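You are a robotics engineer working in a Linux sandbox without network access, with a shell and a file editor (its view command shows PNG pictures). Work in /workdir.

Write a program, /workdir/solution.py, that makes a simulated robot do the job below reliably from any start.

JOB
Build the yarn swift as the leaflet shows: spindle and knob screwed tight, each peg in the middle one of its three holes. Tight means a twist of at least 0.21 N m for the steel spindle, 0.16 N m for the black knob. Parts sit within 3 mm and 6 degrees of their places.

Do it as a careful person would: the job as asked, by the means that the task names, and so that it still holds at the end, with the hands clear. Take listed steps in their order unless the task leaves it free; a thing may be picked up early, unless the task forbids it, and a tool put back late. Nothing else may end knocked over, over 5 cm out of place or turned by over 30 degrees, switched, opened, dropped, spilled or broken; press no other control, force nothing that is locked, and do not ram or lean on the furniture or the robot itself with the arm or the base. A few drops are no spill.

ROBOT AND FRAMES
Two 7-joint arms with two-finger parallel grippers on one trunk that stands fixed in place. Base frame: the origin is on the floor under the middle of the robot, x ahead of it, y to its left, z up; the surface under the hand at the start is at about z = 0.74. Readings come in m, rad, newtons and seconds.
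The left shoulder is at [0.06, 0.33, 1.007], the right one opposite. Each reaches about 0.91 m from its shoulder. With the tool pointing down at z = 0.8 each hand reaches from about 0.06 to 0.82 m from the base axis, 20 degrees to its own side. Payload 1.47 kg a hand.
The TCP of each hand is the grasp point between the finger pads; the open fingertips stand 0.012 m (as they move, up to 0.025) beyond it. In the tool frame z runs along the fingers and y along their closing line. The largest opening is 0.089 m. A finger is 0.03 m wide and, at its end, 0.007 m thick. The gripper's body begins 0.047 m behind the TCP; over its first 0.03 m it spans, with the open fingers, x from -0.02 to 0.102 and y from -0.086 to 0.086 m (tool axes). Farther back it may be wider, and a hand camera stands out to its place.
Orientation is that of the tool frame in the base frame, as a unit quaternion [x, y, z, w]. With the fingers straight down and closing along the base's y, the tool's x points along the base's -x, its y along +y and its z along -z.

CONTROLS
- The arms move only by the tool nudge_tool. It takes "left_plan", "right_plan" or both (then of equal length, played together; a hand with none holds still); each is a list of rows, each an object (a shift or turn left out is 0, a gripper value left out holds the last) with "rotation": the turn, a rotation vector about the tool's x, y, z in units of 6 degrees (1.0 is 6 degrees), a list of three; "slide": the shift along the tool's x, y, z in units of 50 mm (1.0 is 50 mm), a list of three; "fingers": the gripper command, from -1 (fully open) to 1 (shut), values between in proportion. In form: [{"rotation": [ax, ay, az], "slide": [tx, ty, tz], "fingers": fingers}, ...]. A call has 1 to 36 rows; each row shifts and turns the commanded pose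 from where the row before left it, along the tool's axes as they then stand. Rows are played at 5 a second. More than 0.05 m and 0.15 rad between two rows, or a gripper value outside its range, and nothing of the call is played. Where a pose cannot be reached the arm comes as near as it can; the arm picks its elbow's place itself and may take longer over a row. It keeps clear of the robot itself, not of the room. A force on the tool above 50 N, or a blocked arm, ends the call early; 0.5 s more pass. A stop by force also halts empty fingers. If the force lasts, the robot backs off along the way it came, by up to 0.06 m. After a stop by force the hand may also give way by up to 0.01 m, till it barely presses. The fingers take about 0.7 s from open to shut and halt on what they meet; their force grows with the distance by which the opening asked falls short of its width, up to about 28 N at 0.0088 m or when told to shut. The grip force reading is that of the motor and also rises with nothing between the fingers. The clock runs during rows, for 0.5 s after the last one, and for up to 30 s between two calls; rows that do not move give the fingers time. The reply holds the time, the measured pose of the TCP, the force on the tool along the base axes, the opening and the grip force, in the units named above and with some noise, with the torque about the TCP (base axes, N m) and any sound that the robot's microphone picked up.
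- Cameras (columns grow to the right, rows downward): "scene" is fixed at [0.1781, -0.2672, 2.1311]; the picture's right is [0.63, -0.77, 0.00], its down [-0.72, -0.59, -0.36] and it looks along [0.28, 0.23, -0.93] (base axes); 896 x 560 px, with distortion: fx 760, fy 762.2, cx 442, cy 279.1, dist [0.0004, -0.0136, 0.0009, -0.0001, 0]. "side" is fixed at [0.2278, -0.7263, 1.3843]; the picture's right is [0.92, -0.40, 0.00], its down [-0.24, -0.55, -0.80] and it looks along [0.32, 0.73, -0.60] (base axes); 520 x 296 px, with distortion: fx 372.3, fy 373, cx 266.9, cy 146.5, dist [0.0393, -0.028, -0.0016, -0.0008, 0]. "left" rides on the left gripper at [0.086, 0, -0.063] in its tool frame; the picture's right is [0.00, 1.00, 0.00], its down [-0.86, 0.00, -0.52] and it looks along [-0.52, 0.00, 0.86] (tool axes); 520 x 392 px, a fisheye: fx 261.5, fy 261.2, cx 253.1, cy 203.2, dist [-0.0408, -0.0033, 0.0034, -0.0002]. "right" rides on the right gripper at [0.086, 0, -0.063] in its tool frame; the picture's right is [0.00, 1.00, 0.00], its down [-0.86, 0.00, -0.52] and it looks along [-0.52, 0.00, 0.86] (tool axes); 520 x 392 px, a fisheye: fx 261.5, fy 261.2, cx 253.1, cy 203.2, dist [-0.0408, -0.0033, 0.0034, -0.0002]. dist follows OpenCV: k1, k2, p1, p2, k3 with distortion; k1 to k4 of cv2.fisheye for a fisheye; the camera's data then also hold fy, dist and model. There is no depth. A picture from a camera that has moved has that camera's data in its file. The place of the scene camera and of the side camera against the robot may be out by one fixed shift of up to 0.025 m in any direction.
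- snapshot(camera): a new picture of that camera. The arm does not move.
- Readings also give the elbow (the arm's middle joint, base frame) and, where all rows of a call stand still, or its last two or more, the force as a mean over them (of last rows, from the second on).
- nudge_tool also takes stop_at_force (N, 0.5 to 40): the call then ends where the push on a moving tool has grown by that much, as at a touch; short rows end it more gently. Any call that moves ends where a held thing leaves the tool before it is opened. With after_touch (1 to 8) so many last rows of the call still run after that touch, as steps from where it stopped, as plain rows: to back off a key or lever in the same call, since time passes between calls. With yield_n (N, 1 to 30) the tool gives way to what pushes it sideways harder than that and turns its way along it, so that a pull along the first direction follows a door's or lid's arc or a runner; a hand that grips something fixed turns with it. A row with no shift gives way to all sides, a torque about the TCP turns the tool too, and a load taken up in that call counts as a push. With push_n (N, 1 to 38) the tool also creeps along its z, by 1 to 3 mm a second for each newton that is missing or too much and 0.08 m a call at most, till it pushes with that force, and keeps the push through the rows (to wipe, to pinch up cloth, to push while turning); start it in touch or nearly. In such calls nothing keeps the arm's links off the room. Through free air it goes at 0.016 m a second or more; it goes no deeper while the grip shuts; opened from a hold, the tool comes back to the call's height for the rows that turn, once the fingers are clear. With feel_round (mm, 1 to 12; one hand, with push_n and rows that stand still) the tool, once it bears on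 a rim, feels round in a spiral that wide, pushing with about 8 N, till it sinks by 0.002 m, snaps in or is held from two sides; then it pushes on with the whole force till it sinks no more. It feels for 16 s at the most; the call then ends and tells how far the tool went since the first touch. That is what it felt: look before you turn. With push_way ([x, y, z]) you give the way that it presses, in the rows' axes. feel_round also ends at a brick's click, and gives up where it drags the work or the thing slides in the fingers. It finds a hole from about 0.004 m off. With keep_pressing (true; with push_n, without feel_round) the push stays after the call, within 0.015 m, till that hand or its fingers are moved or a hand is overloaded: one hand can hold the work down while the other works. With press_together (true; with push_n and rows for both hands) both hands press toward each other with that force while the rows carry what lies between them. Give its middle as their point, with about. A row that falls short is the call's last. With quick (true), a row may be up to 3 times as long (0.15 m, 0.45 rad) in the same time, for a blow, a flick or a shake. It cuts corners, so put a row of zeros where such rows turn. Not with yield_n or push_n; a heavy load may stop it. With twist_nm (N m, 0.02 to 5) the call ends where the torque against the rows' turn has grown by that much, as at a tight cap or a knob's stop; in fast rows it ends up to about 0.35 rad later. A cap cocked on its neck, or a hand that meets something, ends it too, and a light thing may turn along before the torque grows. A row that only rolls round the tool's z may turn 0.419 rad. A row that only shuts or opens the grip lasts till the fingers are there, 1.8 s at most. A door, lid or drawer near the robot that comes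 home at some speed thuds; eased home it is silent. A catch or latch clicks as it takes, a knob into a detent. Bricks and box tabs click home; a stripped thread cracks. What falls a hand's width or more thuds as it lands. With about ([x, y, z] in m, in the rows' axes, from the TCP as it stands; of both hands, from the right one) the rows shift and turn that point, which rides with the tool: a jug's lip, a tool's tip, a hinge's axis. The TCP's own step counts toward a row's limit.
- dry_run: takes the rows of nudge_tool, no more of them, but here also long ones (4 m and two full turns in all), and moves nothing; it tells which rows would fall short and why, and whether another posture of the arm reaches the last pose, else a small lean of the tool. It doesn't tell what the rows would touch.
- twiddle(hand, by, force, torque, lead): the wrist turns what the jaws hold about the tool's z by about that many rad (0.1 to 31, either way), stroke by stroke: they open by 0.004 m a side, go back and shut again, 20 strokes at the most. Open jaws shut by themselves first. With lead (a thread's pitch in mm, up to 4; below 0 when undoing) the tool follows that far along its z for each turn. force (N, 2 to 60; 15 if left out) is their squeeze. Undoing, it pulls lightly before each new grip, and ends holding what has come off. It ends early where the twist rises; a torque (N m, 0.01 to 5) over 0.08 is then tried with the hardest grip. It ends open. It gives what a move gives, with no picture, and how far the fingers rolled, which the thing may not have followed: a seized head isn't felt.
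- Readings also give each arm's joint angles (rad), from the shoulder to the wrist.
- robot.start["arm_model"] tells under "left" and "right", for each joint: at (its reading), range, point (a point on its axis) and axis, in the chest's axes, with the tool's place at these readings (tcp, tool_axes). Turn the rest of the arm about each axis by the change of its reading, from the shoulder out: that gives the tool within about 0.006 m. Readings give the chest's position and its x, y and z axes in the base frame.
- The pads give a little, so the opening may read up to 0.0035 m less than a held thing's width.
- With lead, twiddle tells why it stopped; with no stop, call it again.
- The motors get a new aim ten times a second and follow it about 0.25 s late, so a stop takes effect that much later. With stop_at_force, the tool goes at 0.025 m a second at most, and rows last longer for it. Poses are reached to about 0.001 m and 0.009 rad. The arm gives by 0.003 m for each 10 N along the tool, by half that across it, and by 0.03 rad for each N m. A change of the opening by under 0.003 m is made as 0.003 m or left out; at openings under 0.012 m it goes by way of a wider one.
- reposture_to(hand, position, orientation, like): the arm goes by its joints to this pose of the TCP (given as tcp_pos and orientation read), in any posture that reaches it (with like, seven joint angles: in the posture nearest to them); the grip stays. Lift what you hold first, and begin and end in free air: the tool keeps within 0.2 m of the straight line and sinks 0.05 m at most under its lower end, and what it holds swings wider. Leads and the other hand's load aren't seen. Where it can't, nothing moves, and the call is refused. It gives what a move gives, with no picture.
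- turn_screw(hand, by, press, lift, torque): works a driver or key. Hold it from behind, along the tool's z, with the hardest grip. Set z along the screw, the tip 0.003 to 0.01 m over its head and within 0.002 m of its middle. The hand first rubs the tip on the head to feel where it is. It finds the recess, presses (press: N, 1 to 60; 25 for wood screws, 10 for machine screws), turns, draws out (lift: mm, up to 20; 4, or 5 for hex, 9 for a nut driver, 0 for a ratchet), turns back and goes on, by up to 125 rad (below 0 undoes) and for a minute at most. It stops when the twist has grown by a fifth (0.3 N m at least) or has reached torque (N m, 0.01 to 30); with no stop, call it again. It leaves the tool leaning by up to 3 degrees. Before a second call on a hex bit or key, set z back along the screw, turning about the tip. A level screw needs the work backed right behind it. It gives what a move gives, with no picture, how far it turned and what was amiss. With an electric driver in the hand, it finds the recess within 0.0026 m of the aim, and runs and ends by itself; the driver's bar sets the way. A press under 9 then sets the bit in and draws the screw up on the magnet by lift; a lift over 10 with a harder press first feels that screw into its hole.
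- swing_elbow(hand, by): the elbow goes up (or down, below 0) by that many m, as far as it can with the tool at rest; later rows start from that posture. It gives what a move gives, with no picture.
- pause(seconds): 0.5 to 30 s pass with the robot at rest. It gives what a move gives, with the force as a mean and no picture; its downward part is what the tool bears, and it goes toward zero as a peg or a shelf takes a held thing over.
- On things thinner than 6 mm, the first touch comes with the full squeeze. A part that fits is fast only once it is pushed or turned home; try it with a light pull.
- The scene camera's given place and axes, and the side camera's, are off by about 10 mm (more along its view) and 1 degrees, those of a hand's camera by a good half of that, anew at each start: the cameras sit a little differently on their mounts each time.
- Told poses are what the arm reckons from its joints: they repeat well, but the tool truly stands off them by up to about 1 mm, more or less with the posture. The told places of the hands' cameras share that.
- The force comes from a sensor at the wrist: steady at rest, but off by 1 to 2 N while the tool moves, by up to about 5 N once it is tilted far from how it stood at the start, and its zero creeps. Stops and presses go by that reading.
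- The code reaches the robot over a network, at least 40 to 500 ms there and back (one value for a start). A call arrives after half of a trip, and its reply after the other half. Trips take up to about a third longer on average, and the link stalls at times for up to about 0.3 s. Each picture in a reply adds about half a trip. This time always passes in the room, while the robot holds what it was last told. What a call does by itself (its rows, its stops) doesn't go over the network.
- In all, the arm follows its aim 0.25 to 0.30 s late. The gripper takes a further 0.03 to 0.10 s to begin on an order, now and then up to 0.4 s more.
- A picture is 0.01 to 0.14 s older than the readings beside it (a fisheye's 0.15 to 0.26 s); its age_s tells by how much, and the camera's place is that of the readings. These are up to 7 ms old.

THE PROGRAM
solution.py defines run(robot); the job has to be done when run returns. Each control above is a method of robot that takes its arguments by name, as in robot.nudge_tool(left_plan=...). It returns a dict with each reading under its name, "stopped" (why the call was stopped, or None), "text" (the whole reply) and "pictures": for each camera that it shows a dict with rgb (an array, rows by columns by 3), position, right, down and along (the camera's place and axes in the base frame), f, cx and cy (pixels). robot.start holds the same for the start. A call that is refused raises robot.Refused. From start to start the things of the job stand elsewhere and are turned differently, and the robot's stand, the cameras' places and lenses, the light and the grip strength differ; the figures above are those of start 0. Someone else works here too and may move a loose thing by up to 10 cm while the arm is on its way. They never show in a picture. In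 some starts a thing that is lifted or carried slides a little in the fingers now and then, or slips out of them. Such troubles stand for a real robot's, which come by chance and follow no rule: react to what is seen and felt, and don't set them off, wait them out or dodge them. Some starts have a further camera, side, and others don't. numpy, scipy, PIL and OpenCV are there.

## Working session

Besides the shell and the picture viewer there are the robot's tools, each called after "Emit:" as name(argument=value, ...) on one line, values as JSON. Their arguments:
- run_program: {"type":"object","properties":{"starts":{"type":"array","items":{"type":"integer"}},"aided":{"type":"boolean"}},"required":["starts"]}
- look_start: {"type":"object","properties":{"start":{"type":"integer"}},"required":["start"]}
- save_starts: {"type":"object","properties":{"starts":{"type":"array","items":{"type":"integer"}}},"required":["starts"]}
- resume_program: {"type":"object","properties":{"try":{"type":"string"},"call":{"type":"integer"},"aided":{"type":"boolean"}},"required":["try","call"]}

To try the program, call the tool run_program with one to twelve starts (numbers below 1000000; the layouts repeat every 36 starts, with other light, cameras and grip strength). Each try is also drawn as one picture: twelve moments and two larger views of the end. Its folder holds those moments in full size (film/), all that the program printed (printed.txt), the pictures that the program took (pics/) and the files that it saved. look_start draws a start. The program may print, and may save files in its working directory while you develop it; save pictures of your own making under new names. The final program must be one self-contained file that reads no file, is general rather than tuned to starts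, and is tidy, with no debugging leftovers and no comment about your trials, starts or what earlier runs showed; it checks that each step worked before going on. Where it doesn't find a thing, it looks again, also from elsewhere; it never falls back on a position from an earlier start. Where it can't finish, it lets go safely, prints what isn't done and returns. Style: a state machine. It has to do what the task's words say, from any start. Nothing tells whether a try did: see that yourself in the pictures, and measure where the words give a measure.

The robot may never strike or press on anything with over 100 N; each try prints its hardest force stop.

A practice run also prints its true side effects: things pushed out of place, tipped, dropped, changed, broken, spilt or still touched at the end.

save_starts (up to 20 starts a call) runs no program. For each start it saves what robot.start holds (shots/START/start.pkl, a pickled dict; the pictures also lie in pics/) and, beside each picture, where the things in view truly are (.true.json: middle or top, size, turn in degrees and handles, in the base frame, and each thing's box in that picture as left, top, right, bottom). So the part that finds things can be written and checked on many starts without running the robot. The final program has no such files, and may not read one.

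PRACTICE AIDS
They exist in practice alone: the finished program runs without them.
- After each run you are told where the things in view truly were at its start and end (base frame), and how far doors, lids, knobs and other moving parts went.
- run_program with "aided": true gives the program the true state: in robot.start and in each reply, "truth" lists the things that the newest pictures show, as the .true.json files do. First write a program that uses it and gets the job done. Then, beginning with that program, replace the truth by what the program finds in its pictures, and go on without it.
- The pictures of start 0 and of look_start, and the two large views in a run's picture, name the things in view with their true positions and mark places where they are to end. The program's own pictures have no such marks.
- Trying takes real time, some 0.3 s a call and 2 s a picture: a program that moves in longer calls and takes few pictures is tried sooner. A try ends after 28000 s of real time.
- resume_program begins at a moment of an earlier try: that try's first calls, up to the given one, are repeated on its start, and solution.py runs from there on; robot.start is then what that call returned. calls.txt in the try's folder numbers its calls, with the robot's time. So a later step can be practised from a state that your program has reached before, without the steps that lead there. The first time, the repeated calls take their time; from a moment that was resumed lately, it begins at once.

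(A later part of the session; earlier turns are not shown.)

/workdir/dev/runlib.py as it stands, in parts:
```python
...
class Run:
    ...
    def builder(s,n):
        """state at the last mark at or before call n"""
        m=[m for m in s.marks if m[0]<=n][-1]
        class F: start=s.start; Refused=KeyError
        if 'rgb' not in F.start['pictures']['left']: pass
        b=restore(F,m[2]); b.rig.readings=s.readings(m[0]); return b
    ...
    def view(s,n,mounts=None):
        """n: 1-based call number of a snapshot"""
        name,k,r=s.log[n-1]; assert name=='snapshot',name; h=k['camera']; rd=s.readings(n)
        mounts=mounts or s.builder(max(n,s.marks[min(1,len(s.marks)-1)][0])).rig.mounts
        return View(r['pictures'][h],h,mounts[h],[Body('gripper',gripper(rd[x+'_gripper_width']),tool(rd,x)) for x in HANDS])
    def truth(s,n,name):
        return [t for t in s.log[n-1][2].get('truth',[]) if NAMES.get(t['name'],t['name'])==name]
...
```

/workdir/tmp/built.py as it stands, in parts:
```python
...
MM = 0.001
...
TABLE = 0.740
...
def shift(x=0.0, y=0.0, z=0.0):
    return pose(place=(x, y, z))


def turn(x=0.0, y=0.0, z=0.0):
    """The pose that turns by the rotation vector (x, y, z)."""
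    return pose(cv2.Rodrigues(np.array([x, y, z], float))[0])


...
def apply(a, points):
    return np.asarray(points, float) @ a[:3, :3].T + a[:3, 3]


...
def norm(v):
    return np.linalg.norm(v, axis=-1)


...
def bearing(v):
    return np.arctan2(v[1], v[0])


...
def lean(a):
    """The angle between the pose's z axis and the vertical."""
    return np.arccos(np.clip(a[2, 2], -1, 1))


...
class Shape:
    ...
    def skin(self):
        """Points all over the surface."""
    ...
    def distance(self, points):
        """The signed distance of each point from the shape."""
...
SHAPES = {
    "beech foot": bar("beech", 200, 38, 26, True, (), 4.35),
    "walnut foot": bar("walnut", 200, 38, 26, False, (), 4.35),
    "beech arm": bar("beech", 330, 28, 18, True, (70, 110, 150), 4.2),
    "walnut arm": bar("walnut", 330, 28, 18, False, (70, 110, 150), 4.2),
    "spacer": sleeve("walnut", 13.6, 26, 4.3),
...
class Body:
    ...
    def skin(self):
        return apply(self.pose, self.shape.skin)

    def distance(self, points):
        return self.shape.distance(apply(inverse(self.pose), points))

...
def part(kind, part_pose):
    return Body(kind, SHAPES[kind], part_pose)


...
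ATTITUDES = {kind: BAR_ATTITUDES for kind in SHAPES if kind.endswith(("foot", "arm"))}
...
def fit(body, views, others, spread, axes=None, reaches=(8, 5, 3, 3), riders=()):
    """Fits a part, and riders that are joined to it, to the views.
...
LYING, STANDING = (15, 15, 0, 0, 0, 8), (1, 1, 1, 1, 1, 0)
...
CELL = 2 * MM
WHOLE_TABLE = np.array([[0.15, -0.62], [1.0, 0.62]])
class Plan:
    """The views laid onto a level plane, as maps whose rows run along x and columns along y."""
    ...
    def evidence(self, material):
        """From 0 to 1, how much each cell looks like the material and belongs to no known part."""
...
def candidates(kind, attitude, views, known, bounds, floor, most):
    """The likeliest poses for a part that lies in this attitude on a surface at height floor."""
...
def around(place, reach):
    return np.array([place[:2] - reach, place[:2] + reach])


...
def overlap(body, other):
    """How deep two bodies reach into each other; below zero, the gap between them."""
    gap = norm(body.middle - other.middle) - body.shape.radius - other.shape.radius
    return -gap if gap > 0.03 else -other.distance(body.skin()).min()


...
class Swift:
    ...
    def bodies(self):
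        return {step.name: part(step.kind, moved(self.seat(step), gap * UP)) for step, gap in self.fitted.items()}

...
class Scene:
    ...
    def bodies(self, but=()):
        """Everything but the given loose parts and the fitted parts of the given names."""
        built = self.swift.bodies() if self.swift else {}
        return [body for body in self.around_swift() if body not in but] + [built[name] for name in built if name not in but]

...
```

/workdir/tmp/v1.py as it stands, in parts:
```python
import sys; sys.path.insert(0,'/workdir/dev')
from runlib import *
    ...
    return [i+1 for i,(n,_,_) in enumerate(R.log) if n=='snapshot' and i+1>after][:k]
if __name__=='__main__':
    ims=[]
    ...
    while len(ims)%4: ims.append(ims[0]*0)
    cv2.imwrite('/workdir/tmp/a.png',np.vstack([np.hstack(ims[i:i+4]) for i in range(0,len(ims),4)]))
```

```bash
cd /workdir && sed -n 1,311p src/a_geometry.py
```

```text
"""Builds the yarn swift: feet, spindle, spacer, rings, arms, knob and pegs, in the leaflet's order.

The hand cameras are calibrated on the parts themselves and every part is located by fitting its
outline. Grasps and paths are checked against a model of the table top. A state machine runs the
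steps; each step looks before it grips, checks its result, and is taken up again after a mishap.
"""
import itertools
from collections import Counter
from dataclasses import dataclass
from enum import Enum, auto
from functools import cached_property, lru_cache

import cv2
import numpy as np
from scipy.spatial import cKDTree
from scipy.spatial.transform import Rotation

MM = 0.001
DEG = np.pi / 180
TABLE = 0.740
UP = np.array([0.0, 0.0, 1.0])
HANDS = ("left", "right")
SIDE = {"left": 1.0, "right": -1.0}
OTHER = {"left": "right", "right": "left"}
WIDEST = 0.0888
PITCH = 1.25 * MM


# ---------------------------------------------------------------------------------------------
# Poses (4 x 4 matrices)
# ---------------------------------------------------------------------------------------------

def pose(rotation=None, place=(0, 0, 0)):
    result = np.eye(4)
    if rotation is not None:
        result[:3, :3] = rotation
    result[:3, 3] = place
    return result


def shift(x=0.0, y=0.0, z=0.0):
    return pose(place=(x, y, z))


def turn(x=0.0, y=0.0, z=0.0):
    """The pose that turns by the rotation vector (x, y, z)."""
    return pose(cv2.Rodrigues(np.array([x, y, z], float))[0])


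def inverse(a):
    return pose(a[:3, :3].T, -a[:3, :3].T @ a[:3, 3])


def apply(a, points):
    return np.asarray(points, float) @ a[:3, :3].T + a[:3, 3]


def moved(a, step):
    """The pose shifted along the base axes."""
    return pose(a[:3, :3], a[:3, 3] + step)


def turned_about(a, centre, angle):
    """The pose turned about the upright line through centre."""
    return shift(*centre) @ turn(z=angle) @ shift(*-np.asarray(centre)) @ a


def rotation_between(a, b):
    """The rotation vector from pose a to pose b, in the axes of a."""
    return Rotation.from_matrix(a[:3, :3].T @ b[:3, :3]).as_rotvec()


def norm(v):
    return np.linalg.norm(v, axis=-1)


def unit(v):
    return v / (norm(v)[..., None] + 1e-12)


def level(angle):
    return np.array([np.cos(angle), np.sin(angle), 0.0])


def bearing(v):
    return np.arctan2(v[1], v[0])


def wrap(angle, period=2 * np.pi):
    return (angle + period / 2) % period - period / 2


def lean(a):
    """The angle between the pose's z axis and the vertical."""
    return np.arccos(np.clip(a[2, 2], -1, 1))


def pointing_down(heading, tilt=0.0):
    """A tool pose whose camera looks along heading, its fingers tilted that way by tilt."""
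    return turn(z=heading) @ turn(y=np.pi - tilt)


# ---------------------------------------------------------------------------------------------
# Shapes
# ---------------------------------------------------------------------------------------------

class Shape:
    """A union of boxes (x0, x1, y0, y1, z0, z1) and drums about z (radius, z0, z1), given in mm.

    Holes (x, y, z, radius, facing) are rims on faces that look up (1) or down (-1) along z.
    """

    def __init__(self, material, boxes=(), drums=(), holes=(), spacing=4.0):
        self.material = material
        self.boxes = np.array(boxes, float).reshape(-1, 3, 2) * MM
        self.drums = np.array(drums, float).reshape(-1, 3) * MM
        self.holes = np.array(holes, float).reshape(-1, 5) * [MM, MM, MM, MM, 1]
        self.spacing = spacing * MM
        self.hulls = [np.array(list(itertools.product(*box))) for box in self.boxes]
        self.hulls += [np.vstack([self.circle(r, z, 16)[0] for z in ends]) for r, *ends in self.drums]
        self.corners = np.vstack(self.hulls)
        self.middle = (self.corners.min(0) + self.corners.max(0)) / 2
        self.radius = norm(self.corners - self.middle).max()

    @staticmethod
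    def circle(radius, z, count):
        """Points on a circle about the z axis, and their tangents."""
        a = (np.arange(count) + 0.5) * 2 * np.pi / count
        return (np.c_[radius * np.cos(a), radius * np.sin(a), np.full(count, z)],
                np.c_[-np.sin(a), np.cos(a), np.zeros(count)])

    def steps(self, low, high, margin=0.0):
        return np.linspace(low + margin, high - margin, int((high - low) / self.spacing) + 2)

    @cached_property
    def skin(self):
        """Points all over the surface."""
        points = [np.array(np.meshgrid(*[self.steps(*span) for span in box])).reshape(3, -1).T
                  for box in self.boxes]
        points += [self.circle(radius, z, 20)[0] for r, *ends in self.drums
                   for z in self.steps(*ends) for radius in (r, r / 2)]
        points = np.vstack(points)
        return points[self.distance(points) > -0.2 * MM]

    @cached_property
    def edges(self):
        """Points on the sharp edges, their tangents, and which way a hole's rim faces (else 0)."""
        found = []
        for box, axis in itertools.product(self.boxes, range(3)):
            spans = [self.steps(*span, 1.5 * MM) if k == axis else span for k, span in enumerate(box)]
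            points = np.array(np.meshgrid(*spans)).reshape(3, -1).T
            found.append((points, np.tile(np.eye(3)[axis], (len(points), 1)), 0))
        for radius, *ends in self.drums:
            found += [(*self.circle(radius, z, int(8 + radius / (0.6 * MM))), 0) for z in ends]
        for x, y, z, radius, facing in self.holes:
            points, tangents = self.circle(radius, z, 16)
            found.append((points + [x, y, 0], tangents, facing))
        return (np.vstack([f[0] for f in found]), np.vstack([f[1] for f in found]),
                np.concatenate([np.full(len(f[0]), f[2]) for f in found]))

    def flanks(self, eye):
        """Points on the lines where the drums turn away from an eye."""
        points = [np.zeros((0, 3))]
        for radius, *ends in self.drums:
            if norm(eye[:2]) > 1.05 * radius:
                for side in (-1, 1):
                    rim = radius * level(bearing(eye) + side * np.arccos(radius / norm(eye[:2])))
                    points.append(rim + np.outer(self.steps(*ends, 1.0 * MM), UP))
        return np.vstack(points)

    def distance(self, points):
        """The signed distance of each point from the shape."""
        best = np.full(len(points), np.inf)
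        excess = [np.abs(points - box.mean(1)) - np.diff(box).T / 2 for box in self.boxes]
        excess += [np.c_[norm(points[:, :2]) - r, np.abs(points[:, 2] - (a + b) / 2) - (b - a) / 2]
                   for r, a, b in self.drums]
        for e in excess:
            best = np.minimum(best, norm(np.maximum(e, 0)) + np.minimum(e.max(1), 0))
        return best

    def cast(self, eye, rays):
        """How far along each ray the shape is hit; infinity for a miss."""
        rays = np.where(np.abs(rays) < 1e-9, 1e-9, rays)
        spans = []
        for box in self.boxes:
            a, b = (box[:, 0] - eye) / rays, (box[:, 1] - eye) / rays
            spans.append((np.minimum(a, b).max(1), np.maximum(a, b).min(1)))
        for radius, low, high in self.drums:
            flat = (rays[:, :2] ** 2).sum(1)
            centre = -(rays[:, :2] @ eye[:2]) / flat
            square = centre ** 2 - (eye[:2] @ eye[:2] - radius ** 2) / flat
            half = np.where(square > 0, np.sqrt(np.abs(square)), -1.0)
            a, b = (low - eye[2]) / rays[:, 2], (high - eye[2]) / rays[:, 2]
            spans.append((np.maximum(centre - half, np.minimum(a, b)),
                          np.minimum(centre + half, np.maximum(a, b))))
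        return np.min([np.where((near < far) & (near > 0), near, np.inf) for near, far in spans], 0)


def bar(material, length, width, height, notch_up, hole_places, hole_radius):
    """A bar with a half-lap notch in its middle."""
    x, y, gap = length / 2, width / 2, width / 2 + 0.5
    bridge = (0, height / 2) if notch_up else (height / 2, height)
    holes = [(0, 0, bridge[1], hole_radius, 1), (0, 0, bridge[0], hole_radius, -1)]
    for place, side in itertools.product(hole_places, (-1, 1)):
        holes += [(side * place, 0, height, hole_radius, 1), (side * place, 0, 0, hole_radius, -1)]
    return Shape(material, holes=holes, spacing=5.0, boxes=[
        (-x, -gap, -y, y, 0, height), (gap, x, -y, y, 0, height), (-gap, gap, -y, y, *bridge)])


def chamfered(radius, low, high):
    return [(radius, low + 1.3, high - 1.3), (radius - 1.3, low, high)]


def sleeve(material, radius, height, bore):
    return Shape(material, drums=chamfered(radius, 0, height), holes=[(0, 0, height, bore, 1), (0, 0, 0, bore, -1)])


# Each part's origin is the middle of its underside as it sits in the finished swift.
SHAPES = {
    "beech foot": bar("beech", 200, 38, 26, True, (), 4.35),
    "walnut foot": bar("walnut", 200, 38, 26, False, (), 4.35),
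    "beech arm": bar("beech", 330, 28, 18, True, (70, 110, 150), 4.2),
    "walnut arm": bar("walnut", 330, 28, 18, False, (70, 110, 150), 4.2),
    "spacer": sleeve("walnut", 13.6, 26, 4.3),
    "ring": sleeve("brass", 13.2, 8, 4.6),
    "spindle": Shape("steel", drums=[(3.8, 0, 21), *chamfered(14.6, 21, 37), (4, 37, 107), (3.2, 107, 108)], spacing=3.0),
    "knob": Shape("black", drums=[(10, 0, 6), (14.6, 6, 20)]),
    "peg": Shape("beech", drums=[(3.9, 0, 15), (7, 15, 86), (8.2, 86, 90.5), (5.8, 90.5, 93.5)]),
    "block": Shape("beech", boxes=[(-82.5, 82.5, -47.5, 47.5, 0, 26)], holes=[(55, 0, 26, 4.55, 1)], spacing=5.0),
    "leaflet": Shape("paper", boxes=[(0, 3, -210, 210, 0, 282)], spacing=5.5),
}
LEAFLET_LEAN = 20 * DEG
PEG_SOCKETS = [(x * MM, y * MM, 11 * MM) for x in (-50, 0) for y in (-25, 25)]
PEG_RADIUS = 110 * MM
FINGERTIPS = Shape("black", spacing=1.5, boxes=[
    (-x, x, *sorted((side * inner, side * outer)), -22, tip) for side in (-1, 1)
    for x, inner, outer, tip in ((14.2, 44.4, 46.4, 10.8), (15, 46.4, 52, 10.7))])


def fingertip(opening):
    """How far the fingertips stand beyond the TCP; the fingers swing on links."""
    return np.sqrt(0.055 ** 2 - (0.035465 - (WIDEST - opening) / 2) ** 2) - 0.030039


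@lru_cache(maxsize=None)
def gripper_shape(opening_mm):
    half, tip = opening_mm / 2, fingertip(opening_mm * MM) / MM
    boxes = [(-20, 30, -48, 48, -77, -47), (-38, 40, -48, 48, -150, -77), (-58, -33, -22, 22, -122, -78),
             (73, 110, -18, 18, -100, -62), (30, 85, -12, 12, -125, -85)]
    for side in (-1, 1):
        for x, inner, outer, low, high in ((15, 0, 7, tip - 12, tip), (15, 0, 12, tip - 45, tip - 12),
                                           (17, 0, 25, tip - 64, tip - 42), (18, 5, 42, -88, tip - 64)):
            boxes.append((-x, x, *sorted((side * (half + inner), side * (half + outer))), low, high))
    return Shape("black", boxes=boxes, drums=[(48, -270, -150)], spacing=10.0)


def gripper(opening):
    """The gripper with its camera and the wrist, in the tool frame."""
    return gripper_shape(int(round(min(max(opening, 0.0), WIDEST) / MM)))


@dataclass(eq=False)
class Body:
    """A shape at a pose. A part's kind is its key in SHAPES."""
    kind: str
    shape: Shape
    pose: np.ndarray

    @property
    def place(self):
        return self.pose[:3, 3]

    @property
    def middle(self):
        return apply(self.pose, self.shape.middle)

    def at(self, new_pose):
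        return Body(self.kind, self.shape, new_pose)

    def skin(self):
        return apply(self.pose, self.shape.skin)

    def distance(self, points):
        return self.shape.distance(apply(inverse(self.pose), points))

    def cast(self, eye, rays):
        return self.shape.cast(apply(inverse(self.pose), eye), rays @ self.pose[:3, :3])


def part(kind, part_pose):
    return Body(kind, SHAPES[kind], part_pose)


def resting(kind, attitude):
    """The pose of a part that lies in that attitude, its middle over the origin, on z = 0."""
    shape = SHAPES[kind]
    middle = apply(attitude, shape.middle)
    return shift(-middle[0], -middle[1], -apply(attitude, shape.corners)[:, 2].min()) @ attitude


# The ways in which each part can lie; the first is the usual one.
BAR_ATTITUDES = [np.eye(4), turn(x=np.pi), turn(x=np.pi / 2)]
ATTITUDES = {kind: BAR_ATTITUDES for kind in SHAPES if kind.endswith(("foot", "arm"))}
ATTITUDES.update({
    "spacer": [np.eye(4), turn(y=np.pi / 2)],
    "ring": [np.eye(4), turn(y=np.pi / 2)],
    "knob": [np.eye(4), turn(y=np.pi), turn(y=np.pi / 2)],
    "spindle": [turn(y=98.5 * DEG), np.eye(4)],
    "peg": [turn(y=88.8 * DEG)],
    "block": [np.eye(4)],
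})
```

```bash
cd /workdir && cat > dev/cases.py <<'E'
"""drop cases from logged runs: yields (label, R, builder, kind, snapshot calls, truth)"""
from runlib import *
import re
def cases(runs):
    for run in runs:
        R=Run(run)
        for l in open(f'/workdir/runs/{run}/notes.txt'):
            m=re.match(r"\s+(\d+) DROP \('([a-z ]+)'",l)
            if not m: continue
            n=int(m[1]); later=[k for k in R.marks if k[0]>n]
            s=next(k for k in later if k[1]=='SEARCH'); e=next((k for k in later if k[0]>s[0]),None)
            snaps=[i+1 for i in range(s[0],e[0] if e else len(R.log)) if R.log[i][0]=='snapshot']
            b=R.builder(s[0]); kind=b.step.kind
            T=[t for k in snaps[:4] for t in R.truth(k,kind) if 'centre' in t and all(norm(x.middle-t['centre'])>0.006 for x in b.scene.bodies() if x.kind==kind)]
            yield f'{run[:3]}_{run[9:]}:{n}',R,b,kind,snaps,(T[0] if T else None)
E
cat > tmp/tumble.py <<'E'
import sys; sys.path.insert(0,'/workdir/dev')
from cases import *
from scipy import ndimage
LEVELS=TABLE+np.arange(3,126,6)*MM
def evidence_volume(kind,views,known,bounds):
    material=SHAPES[kind].material
    plans=[Plan(views,bounds,h,[b for b in known if b.shape.material in (material,'paper') or b.skin()[:,2].max()>h+3*MM]) for h in LEVELS]
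    return np.dstack([p.evidence(material) for p in plans]), np.r_[plans[0].origin,LEVELS[0]]
def tumbled(kind,views,known,bounds,most=8,dbg=None):
    shape,rng=SHAPES[kind],np.random.default_rng(0)
    volume,origin=evidence_volume(kind,views,known,bounds)
    if dbg is not None: dbg['v']=volume
    cloud=rng.uniform(shape.corners.min(0)-0.012,shape.corners.max(0)+0.012,(20000,3)); d=shape.distance(cloud)
    inner,outer=cloud[d<0][:80],cloud[(d>5*MM)&(d<12*MM)][:80]
    probes=np.vstack([inner,outer])-shape.middle; weights=np.r_[np.full(len(inner),1/len(inner)),np.full(len(outer),-0.6/len(outer))]
    size=np.array([CELL,CELL,6*MM])
    def merit(turns,places):
        pts=np.einsum('nij,kj->nki',turns.as_matrix(),probes)+places[:,None]
        e=ndimage.map_coordinates(volume,((pts-origin)/size).reshape(-1,3).T,order=1,mode='nearest').reshape(len(places),-1)
        return e@weights-30*np.maximum(TABLE-pts[:,:len(inner),2].min(1),0)
    p=volume.ravel().astype(float)**4
    if p.sum()<=0: return []
    places=origin+np.array(np.unravel_index(rng.choice(len(p),6000,p=p/p.sum()),volume.shape)).T*size
    turns=Rotation.random(6000,random_state=rng); m=merit(turns,places); k=np.argsort(-m)[:200]
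    turns,places,m=turns[k].as_rotvec(),places[k],m[k]
    for scale in np.geomspace(1,0.08,120):
        step=scale*rng.normal(size=(200,6))*(rng.random((200,6))<0.5)
        ext=np.ptp(shape.corners,axis=0)/2
        R0=Rotation.from_rotvec(turns)
        R1=R0*Rotation.from_rotvec(step[:,3:]*np.minimum(0.012/np.array([max(ext[1],ext[2]),max(ext[0],ext[2]),max(ext[0],ext[1])]),1))
        P1=places+R0.apply(step[:,:3]*(0.006+0.2*ext))
        m1=merit(R1,P1); g=m1>m
        turns[g],places[g],m[g]=R1.as_rotvec()[g],P1[g],m1[g]
    k=np.argsort(-m)
    return [(m[i],part(kind,shift(*places[i])@turn(*turns[i])@shift(*-shape.middle))) for i in k[:most]]
if __name__=='__main__':
    nv=int(sys.argv[1]); ims=[]
    for label,R,b,kind,snaps,T in cases(sys.argv[2:]):
        views=[R.view(n) for n in snaps[:nv]]; known=b.scene.bodies(); t0=time.time(); dbg={}
        G=tumbled(kind,views,known,around(b.trouble_spot,0.28),dbg=dbg)
        print(label,kind,len(views),'truth',T and (T['centre'],T['tilt'],T['yaw']),'%.1fs'%(time.time()-t0))
        for m,g in G[:3]:
            f=fit(g,views,known,(8,8,8,12,12,12))
            print('   %.2f'%m,T and ((g.middle-T['centre'])*1000).round(0),'tilt %.0f'%np.degrees(lean(g.pose)),'->',T and ((f.body.middle-T['centre'])*1000).round(1),'tilt %.0f'%np.degrees(lean(f.body.pose)),'%.2f'%f.share,f.count)
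        im=cv2.resize(np.uint8(255*dbg['v'].max(2))[::-1,::-1],(280,280)); cv2.putText(im,label+kind,(2,12),0,0.4,255,1); ims.append(im)
    while len(ims)%6: ims.append(ims[0]*0)
    cv2.imwrite('/workdir/tmp/a.png',np.vstack([np.hstack(ims[i:i+6]) for i in range(0,len(ims),6)]))
E
python3 tmp/tumble.py 2 030_start{1,2,5,8,16,17,20,21}
```

```text
030_1:85 spindle 2 truth ([0.509, 0.029, 0.768], 63, 159.0) 2.0s
   0.58 [ 4.  9. -3.] tilt 60 -> [ 3.6  8.  -5.8] tilt 58 0.59 164
   0.57 [4. 8. 0.] tilt 56 -> [ 2.2  5.6 -8.1] tilt 53 0.80 185
   0.57 [21. -2. -7.] tilt 90 -> [21.1  0.8 -7.9] tilt 91 0.34 80
030_2:68 walnut foot 2 truth ([0.625, -0.24, 0.753], 0, -5.0) 1.8s
   0.75 [-2.  1. 10.] tilt 77 -> [-5.7  2.5  5.7] tilt 81 0.14 89
   0.74 [-4.  2. 11.] tilt 70 -> [-5.7  2.5  5.8] tilt 81 0.14 90
   0.74 [ 6.  0. 14.] tilt 77 -> [10.2 -1.9 22.9] tilt 77 0.04 132
030_2:161 spacer 2 truth ([0.535, -0.232, 0.753], 90, 41.0) 1.7s
   0.87 [-1.  5.  9.] tilt 79 -> [-0.2 -1.8 -2.1] tilt 93 0.94 85
   0.87 [-0.  5.  7.] tilt 75 -> [-0.3 -1.9 -2.4] tilt 92 0.95 88
   0.87 [-0.  3.  7.] tilt 122 -> [-0.1 -2.5 -2.7] tilt 140 0.62 78
030_5:178 beech arm 2 truth ([0.453, 0.002, 0.754], 90, 30.0) 2.1s
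   0.84 [-0. -2. 11.] tilt 97 -> [-0.9 -0.6 -0.1] tilt 88 0.70 374
   0.84 [ 3. -0. 10.] tilt 95 -> [-0.8 -0.6 -0.2] tilt 88 0.69 374
   0.84 [-0. -2.  9.] tilt 91 -> [-0.8 -0.6 -0.2] tilt 88 0.70 373
030_5:278 ring 2 truth ([0.529, -0.131, 0.838], 0, -37.0) 2.0s
   0.49 [-8. -4.  5.] tilt 75 -> [-7.7 -4.3  4.8] tilt 75 0.00 0
   0.48 [-6. -2.  8.] tilt 71 -> [-6.4 -2.2  8.1] tilt 71 0.00 0
   0.48 [-8. -1.  8.] tilt 67 -> [-8.  -0.9  7.8] tilt 67 0.00 0
030_8:248 walnut arm 2 truth ([0.401, 0.037, 0.805], 82, -32.0) 2.1s
   0.80 [-5.  5.  7.] tilt 96 -> [ 0.9 -0.4  0.1] tilt 98 0.52 304
   0.79 [-9.  6. -0.] tilt 90 -> [ 0.9 -0.4  0.1] tilt 98 0.52 303
   0.79 [-6.  5.  9.] tilt 92 -> [ 0.9 -0.4  0.1] tilt 98 0.52 304
030_16:56 walnut foot 2 truth ([0.526, -0.032, 0.764], 6, -20.0) 1.9s
   0.79 [-0.  0. 15.] tilt 84 -> [ 3.3 -2.6  8.2] tilt 86 0.24 75
   0.79 [-1.  1. 13.] tilt 86 -> [ 2.1 -2.6  6. ] tilt 88 0.26 81
   0.79 [-1.  1. 13.] tilt 84 -> [ 9.  -4.8 12.5] tilt 82 0.16 67
030_16:108 spindle 2 truth ([0.522, -0.031, 0.806], 0, -133.0) 2.0s
   0.74 [ 3. -3. -6.] tilt 16 -> [ 5.7 -2.5  0.8] tilt 15 0.72 90
   0.73 [ 3. -3. -8.] tilt 17 -> [ 6.3 -2.8  3.6] tilt 14 0.68 89
   0.73 [ 4. -3. -6.] tilt 16 -> [ 6.1 -2.5  2. ] tilt 15 0.71 91
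030_17:168 ring 2 truth ([0.531, -0.03, 0.812], 0, -38.0) 1.9s
   0.54 [14.  0. 50.] tilt 81 -> [10.2  0.1 52.2] tilt 78 0.19 6
   0.54 [14.  0. 49.] tilt 79 -> [ 5.1  2.1 39.7] tilt 62 0.61 19
   0.54 [14.  1. 50.] tilt 82 -> [11.  -5.  48.9] tilt 72 0.21 6
030_17:271 beech arm 2 truth ([0.488, 0.011, 0.775], 0, 92.0) 2.0s
   0.75 [  8.  72. 106.] tilt 107 -> [ 12.8  82.2 118.2] tilt 113 0.20 46
   0.75 [ 6. 30. 35.] tilt 64 -> [ 3.3 -2.1 24.2] tilt 51 0.09 150
   0.74 [ 4. 28. 33.] tilt 70 -> [  6.4 -12.3  51.7] tilt 75 0.26 124
030_20:134 spacer 2 truth ([0.625, -0.21, 0.753], 90, 171.0) 1.7s
   0.84 [2. 1. 1.] tilt 103 -> [ 1.3 -0.3  1.3] tilt 87 0.99 103
   0.84 [2. 1. 2.] tilt 102 -> [ 1.2 -0.3  1.2] tilt 88 0.99 104
   0.83 [2. 1. 2.] tilt 98 -> [ 1.3 -0.3  1.2] tilt 88 0.99 106
030_21:74 spindle 2 truth ([0.544, 0.194, 0.77], 120, 149.0) 2.0s
   0.43 [ 7. 14. 14.] tilt 30 -> [ 7.5 12.   9.8] tilt 29 0.38 61
   0.42 [12. 11. 13.] tilt 33 -> [14.  10.5 16.1] tilt 34 0.40 58
   0.42 [11. 10. 18.] tilt 23 -> [ 8.   9.3 11.7] tilt 25 0.35 44
```

View /workdir/tmp/a.png

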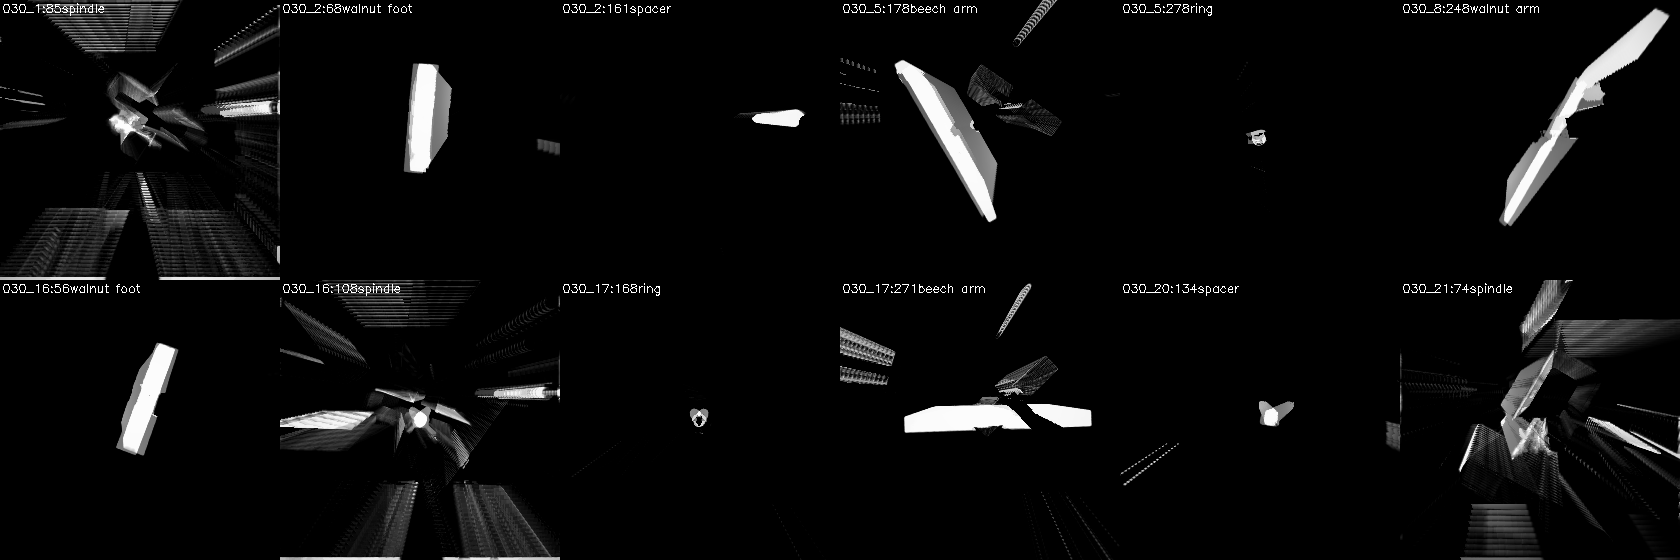

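```bash
cd /workdir && cat > tmp/t61.py <<'E'
import sys; sys.path.insert(0,'/workdir/dev')
from cases import *
for label,R,b,kind,snaps,T in cases(sys.argv[1:]):
    out=[]
    for n in snaps[:4]:
        v=R.view(n); d=v.eye-b.trouble_spot; out.append('%s az%4.0f off%3.0f r%3.0f'%(v.hand[0],np.degrees(bearing(d)),np.degrees(np.arccos(d[2]/norm(d))),norm(d)*1000))
    print(label,kind,len(snaps),out, ((T['centre']-b.trouble_spot)*1000).round())
E
python3 tmp/t61.py 030_start{1,2,5,8,16,17,20,21}
```

```text
030_1:85 spindle 2 ['l az -51 off 15 r231', 'r az  38 off 16 r235'] [ 20.  15. -12.]
030_2:68 walnut foot 2 ['r az  25 off 16 r232', 'r az -56 off 30 r232'] [ 44.  -8. -27.]
030_2:161 spacer 24 ['r az  47 off 16 r232', 'l az -40 off 14 r221', 'r az  46 off 16 r234', 'l az -40 off 14 r220'] [  42. -183.  -27.]
030_5:178 beech arm 2 ['r az  33 off 16 r233', 'l az -45 off 17 r235'] [  2.  61. -26.]
030_5:278 ring 24 ['r az  12 off 16 r234', 'r az  97 off 30 r235', 'r az  12 off 16 r235', 'r az  96 off 30 r235'] [ 5.  3. 58.]
030_8:248 walnut arm 24 ['l az -41 off 16 r234', 'r az  57 off 17 r238', 'l az -41 off 16 r235', 'r az  55 off 17 r236'] [ 23. -23.  25.]
030_16:56 walnut foot 2 ['r az  40 off 16 r229', 'l az -39 off 15 r226'] [ 45. -17. -16.]
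030_16:108 spindle 2 ['r az  41 off 16 r227', 'l az -40 off 15 r226'] [ 2. -2. 26.]
030_17:168 ring 2 ['r az  37 off 14 r230', 'l az -38 off 14 r247'] [ 1.  1. 32.]
030_17:271 beech arm 24 ['l az -40 off 14 r247', 'r az  37 off 14 r231', 'l az -38 off 14 r246', 'r az  36 off 15 r231'] [  4. -32.  -5.]
030_20:134 spacer 2 ['r az  14 off 16 r243', 'r az -62 off 30 r243'] [  3. -23. -27.]
030_21:74 spindle 14 ['l az -19 off 15 r234', 'l az  59 off 29 r233', 'l az -22 off 15 r234', 'l az  59 off 29 r233'] [-47.  18. -10.]
```

```bash
cd /workdir && cat > tmp/t62.py <<'E'
import sys; sys.path.insert(0,'/workdir/dev')
from cases import *
for label,R,b,kind,snaps,T in cases(['030_start2','030_start20']):
    if kind!='spacer': continue
    for nv in (2,12):
        views=[R.view(n) for n in snaps[:nv]]; known=b.scene.bodies()
        for att in ATTITUDES[kind]:
            for g in candidates(kind,att,views,known,WHOLE_TABLE,TABLE,3):
                m=fit(part(kind,g),views,known,LYING)
                print(label,nv,'tilt',round(np.degrees(lean(g))),((m.body.middle-T['centre'])*1000).round(1),'%.2f'%m.share,m.count,'ov %.1f'%(1000*max(overlap(m.body,o) for o in known)))
    print([(x.kind,x.middle) for x in known if x.kind=='knob'])
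E
python3 tmp/t62.py; grep -n "knob" runs/030_start5/notes.txt | head; awk '/SEARCH spindle/{p=1} p' runs/030_start21/notes.txt | head -8
```

```text
030_2:161 2 tilt 0 [1.6 1.2 0. ] 0.35 46 ov -6.2
030_2:161 2 tilt 90 [3.4 1.6 0.3] 0.40 52 ov -7.8
030_2:161 2 tilt 90 [-9.2  3.2  0.3] 0.12 18 ov -3.7
030_2:161 2 tilt 90 [ 4.7 -1.4  0.3] 0.35 46 ov -4.7
030_2:161 12 tilt 0 [1.1 0.8 0. ] 0.43 291 ov -5.7
030_2:161 12 tilt 0 [110.  849.9   0. ] 0.01 0 ov -306.1
030_2:161 12 tilt 0 [ 68.7 843.8   0. ] 0.07 15 ov -278.9
030_2:161 12 tilt 90 [0.4 0.2 0.3] 0.49 321 ov -1.3
030_2:161 12 tilt 90 [ 66.6 838.8   0.3] 0.16 20 ov -273.5
030_2:161 12 tilt 90 [121.9 857.7   0.3] 0.10 11 ov -319.2
[('knob', array([ 0.524, -0.263,  0.75 ]))]
030_20:134 2 tilt 0 [ 1.8 -0.1 -0. ] 0.34 51 ov -62.3
030_20:134 2 tilt 90 [ 1.2 -0.5  0.3] 0.67 79 ov -62.9
030_20:134 12 tilt 0 [ 1.8 -0.1 -0. ] 0.34 51 ov -62.3
030_20:134 12 tilt 90 [ 1.2 -0.5  0.3] 0.67 79 ov -62.9
[('knob', array([ 0.879, -0.255,  0.75 ]))]
5:   30 find knob [603.6 -209.0 750.0] 0.00
10:   30 aside knob right 2.73 [0.56 0.11]
11:   32 sight knob [0.93 0.25 -0.00] 0.99 42
83:   134 torque 0.32 0.03 45.59 foot=55 spin=56 knob=81
85:   138 torque 0.32 0.03 45.57 foot=55 spin=46 knob=81
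124:   188 gone knob 0.02 45
126:   188 find knob [572.3 101.2 750.0] 0.00
79 t=185 SEARCH spindle
   83 find spindle None None
   83 missing ['spindle']
   87 find spindle None None
   87 missing ['spindle']
   91 find spindle None None
   91 missing ['spindle']
   120 find spindle [818.5 595.8 794.0] 0.00
```

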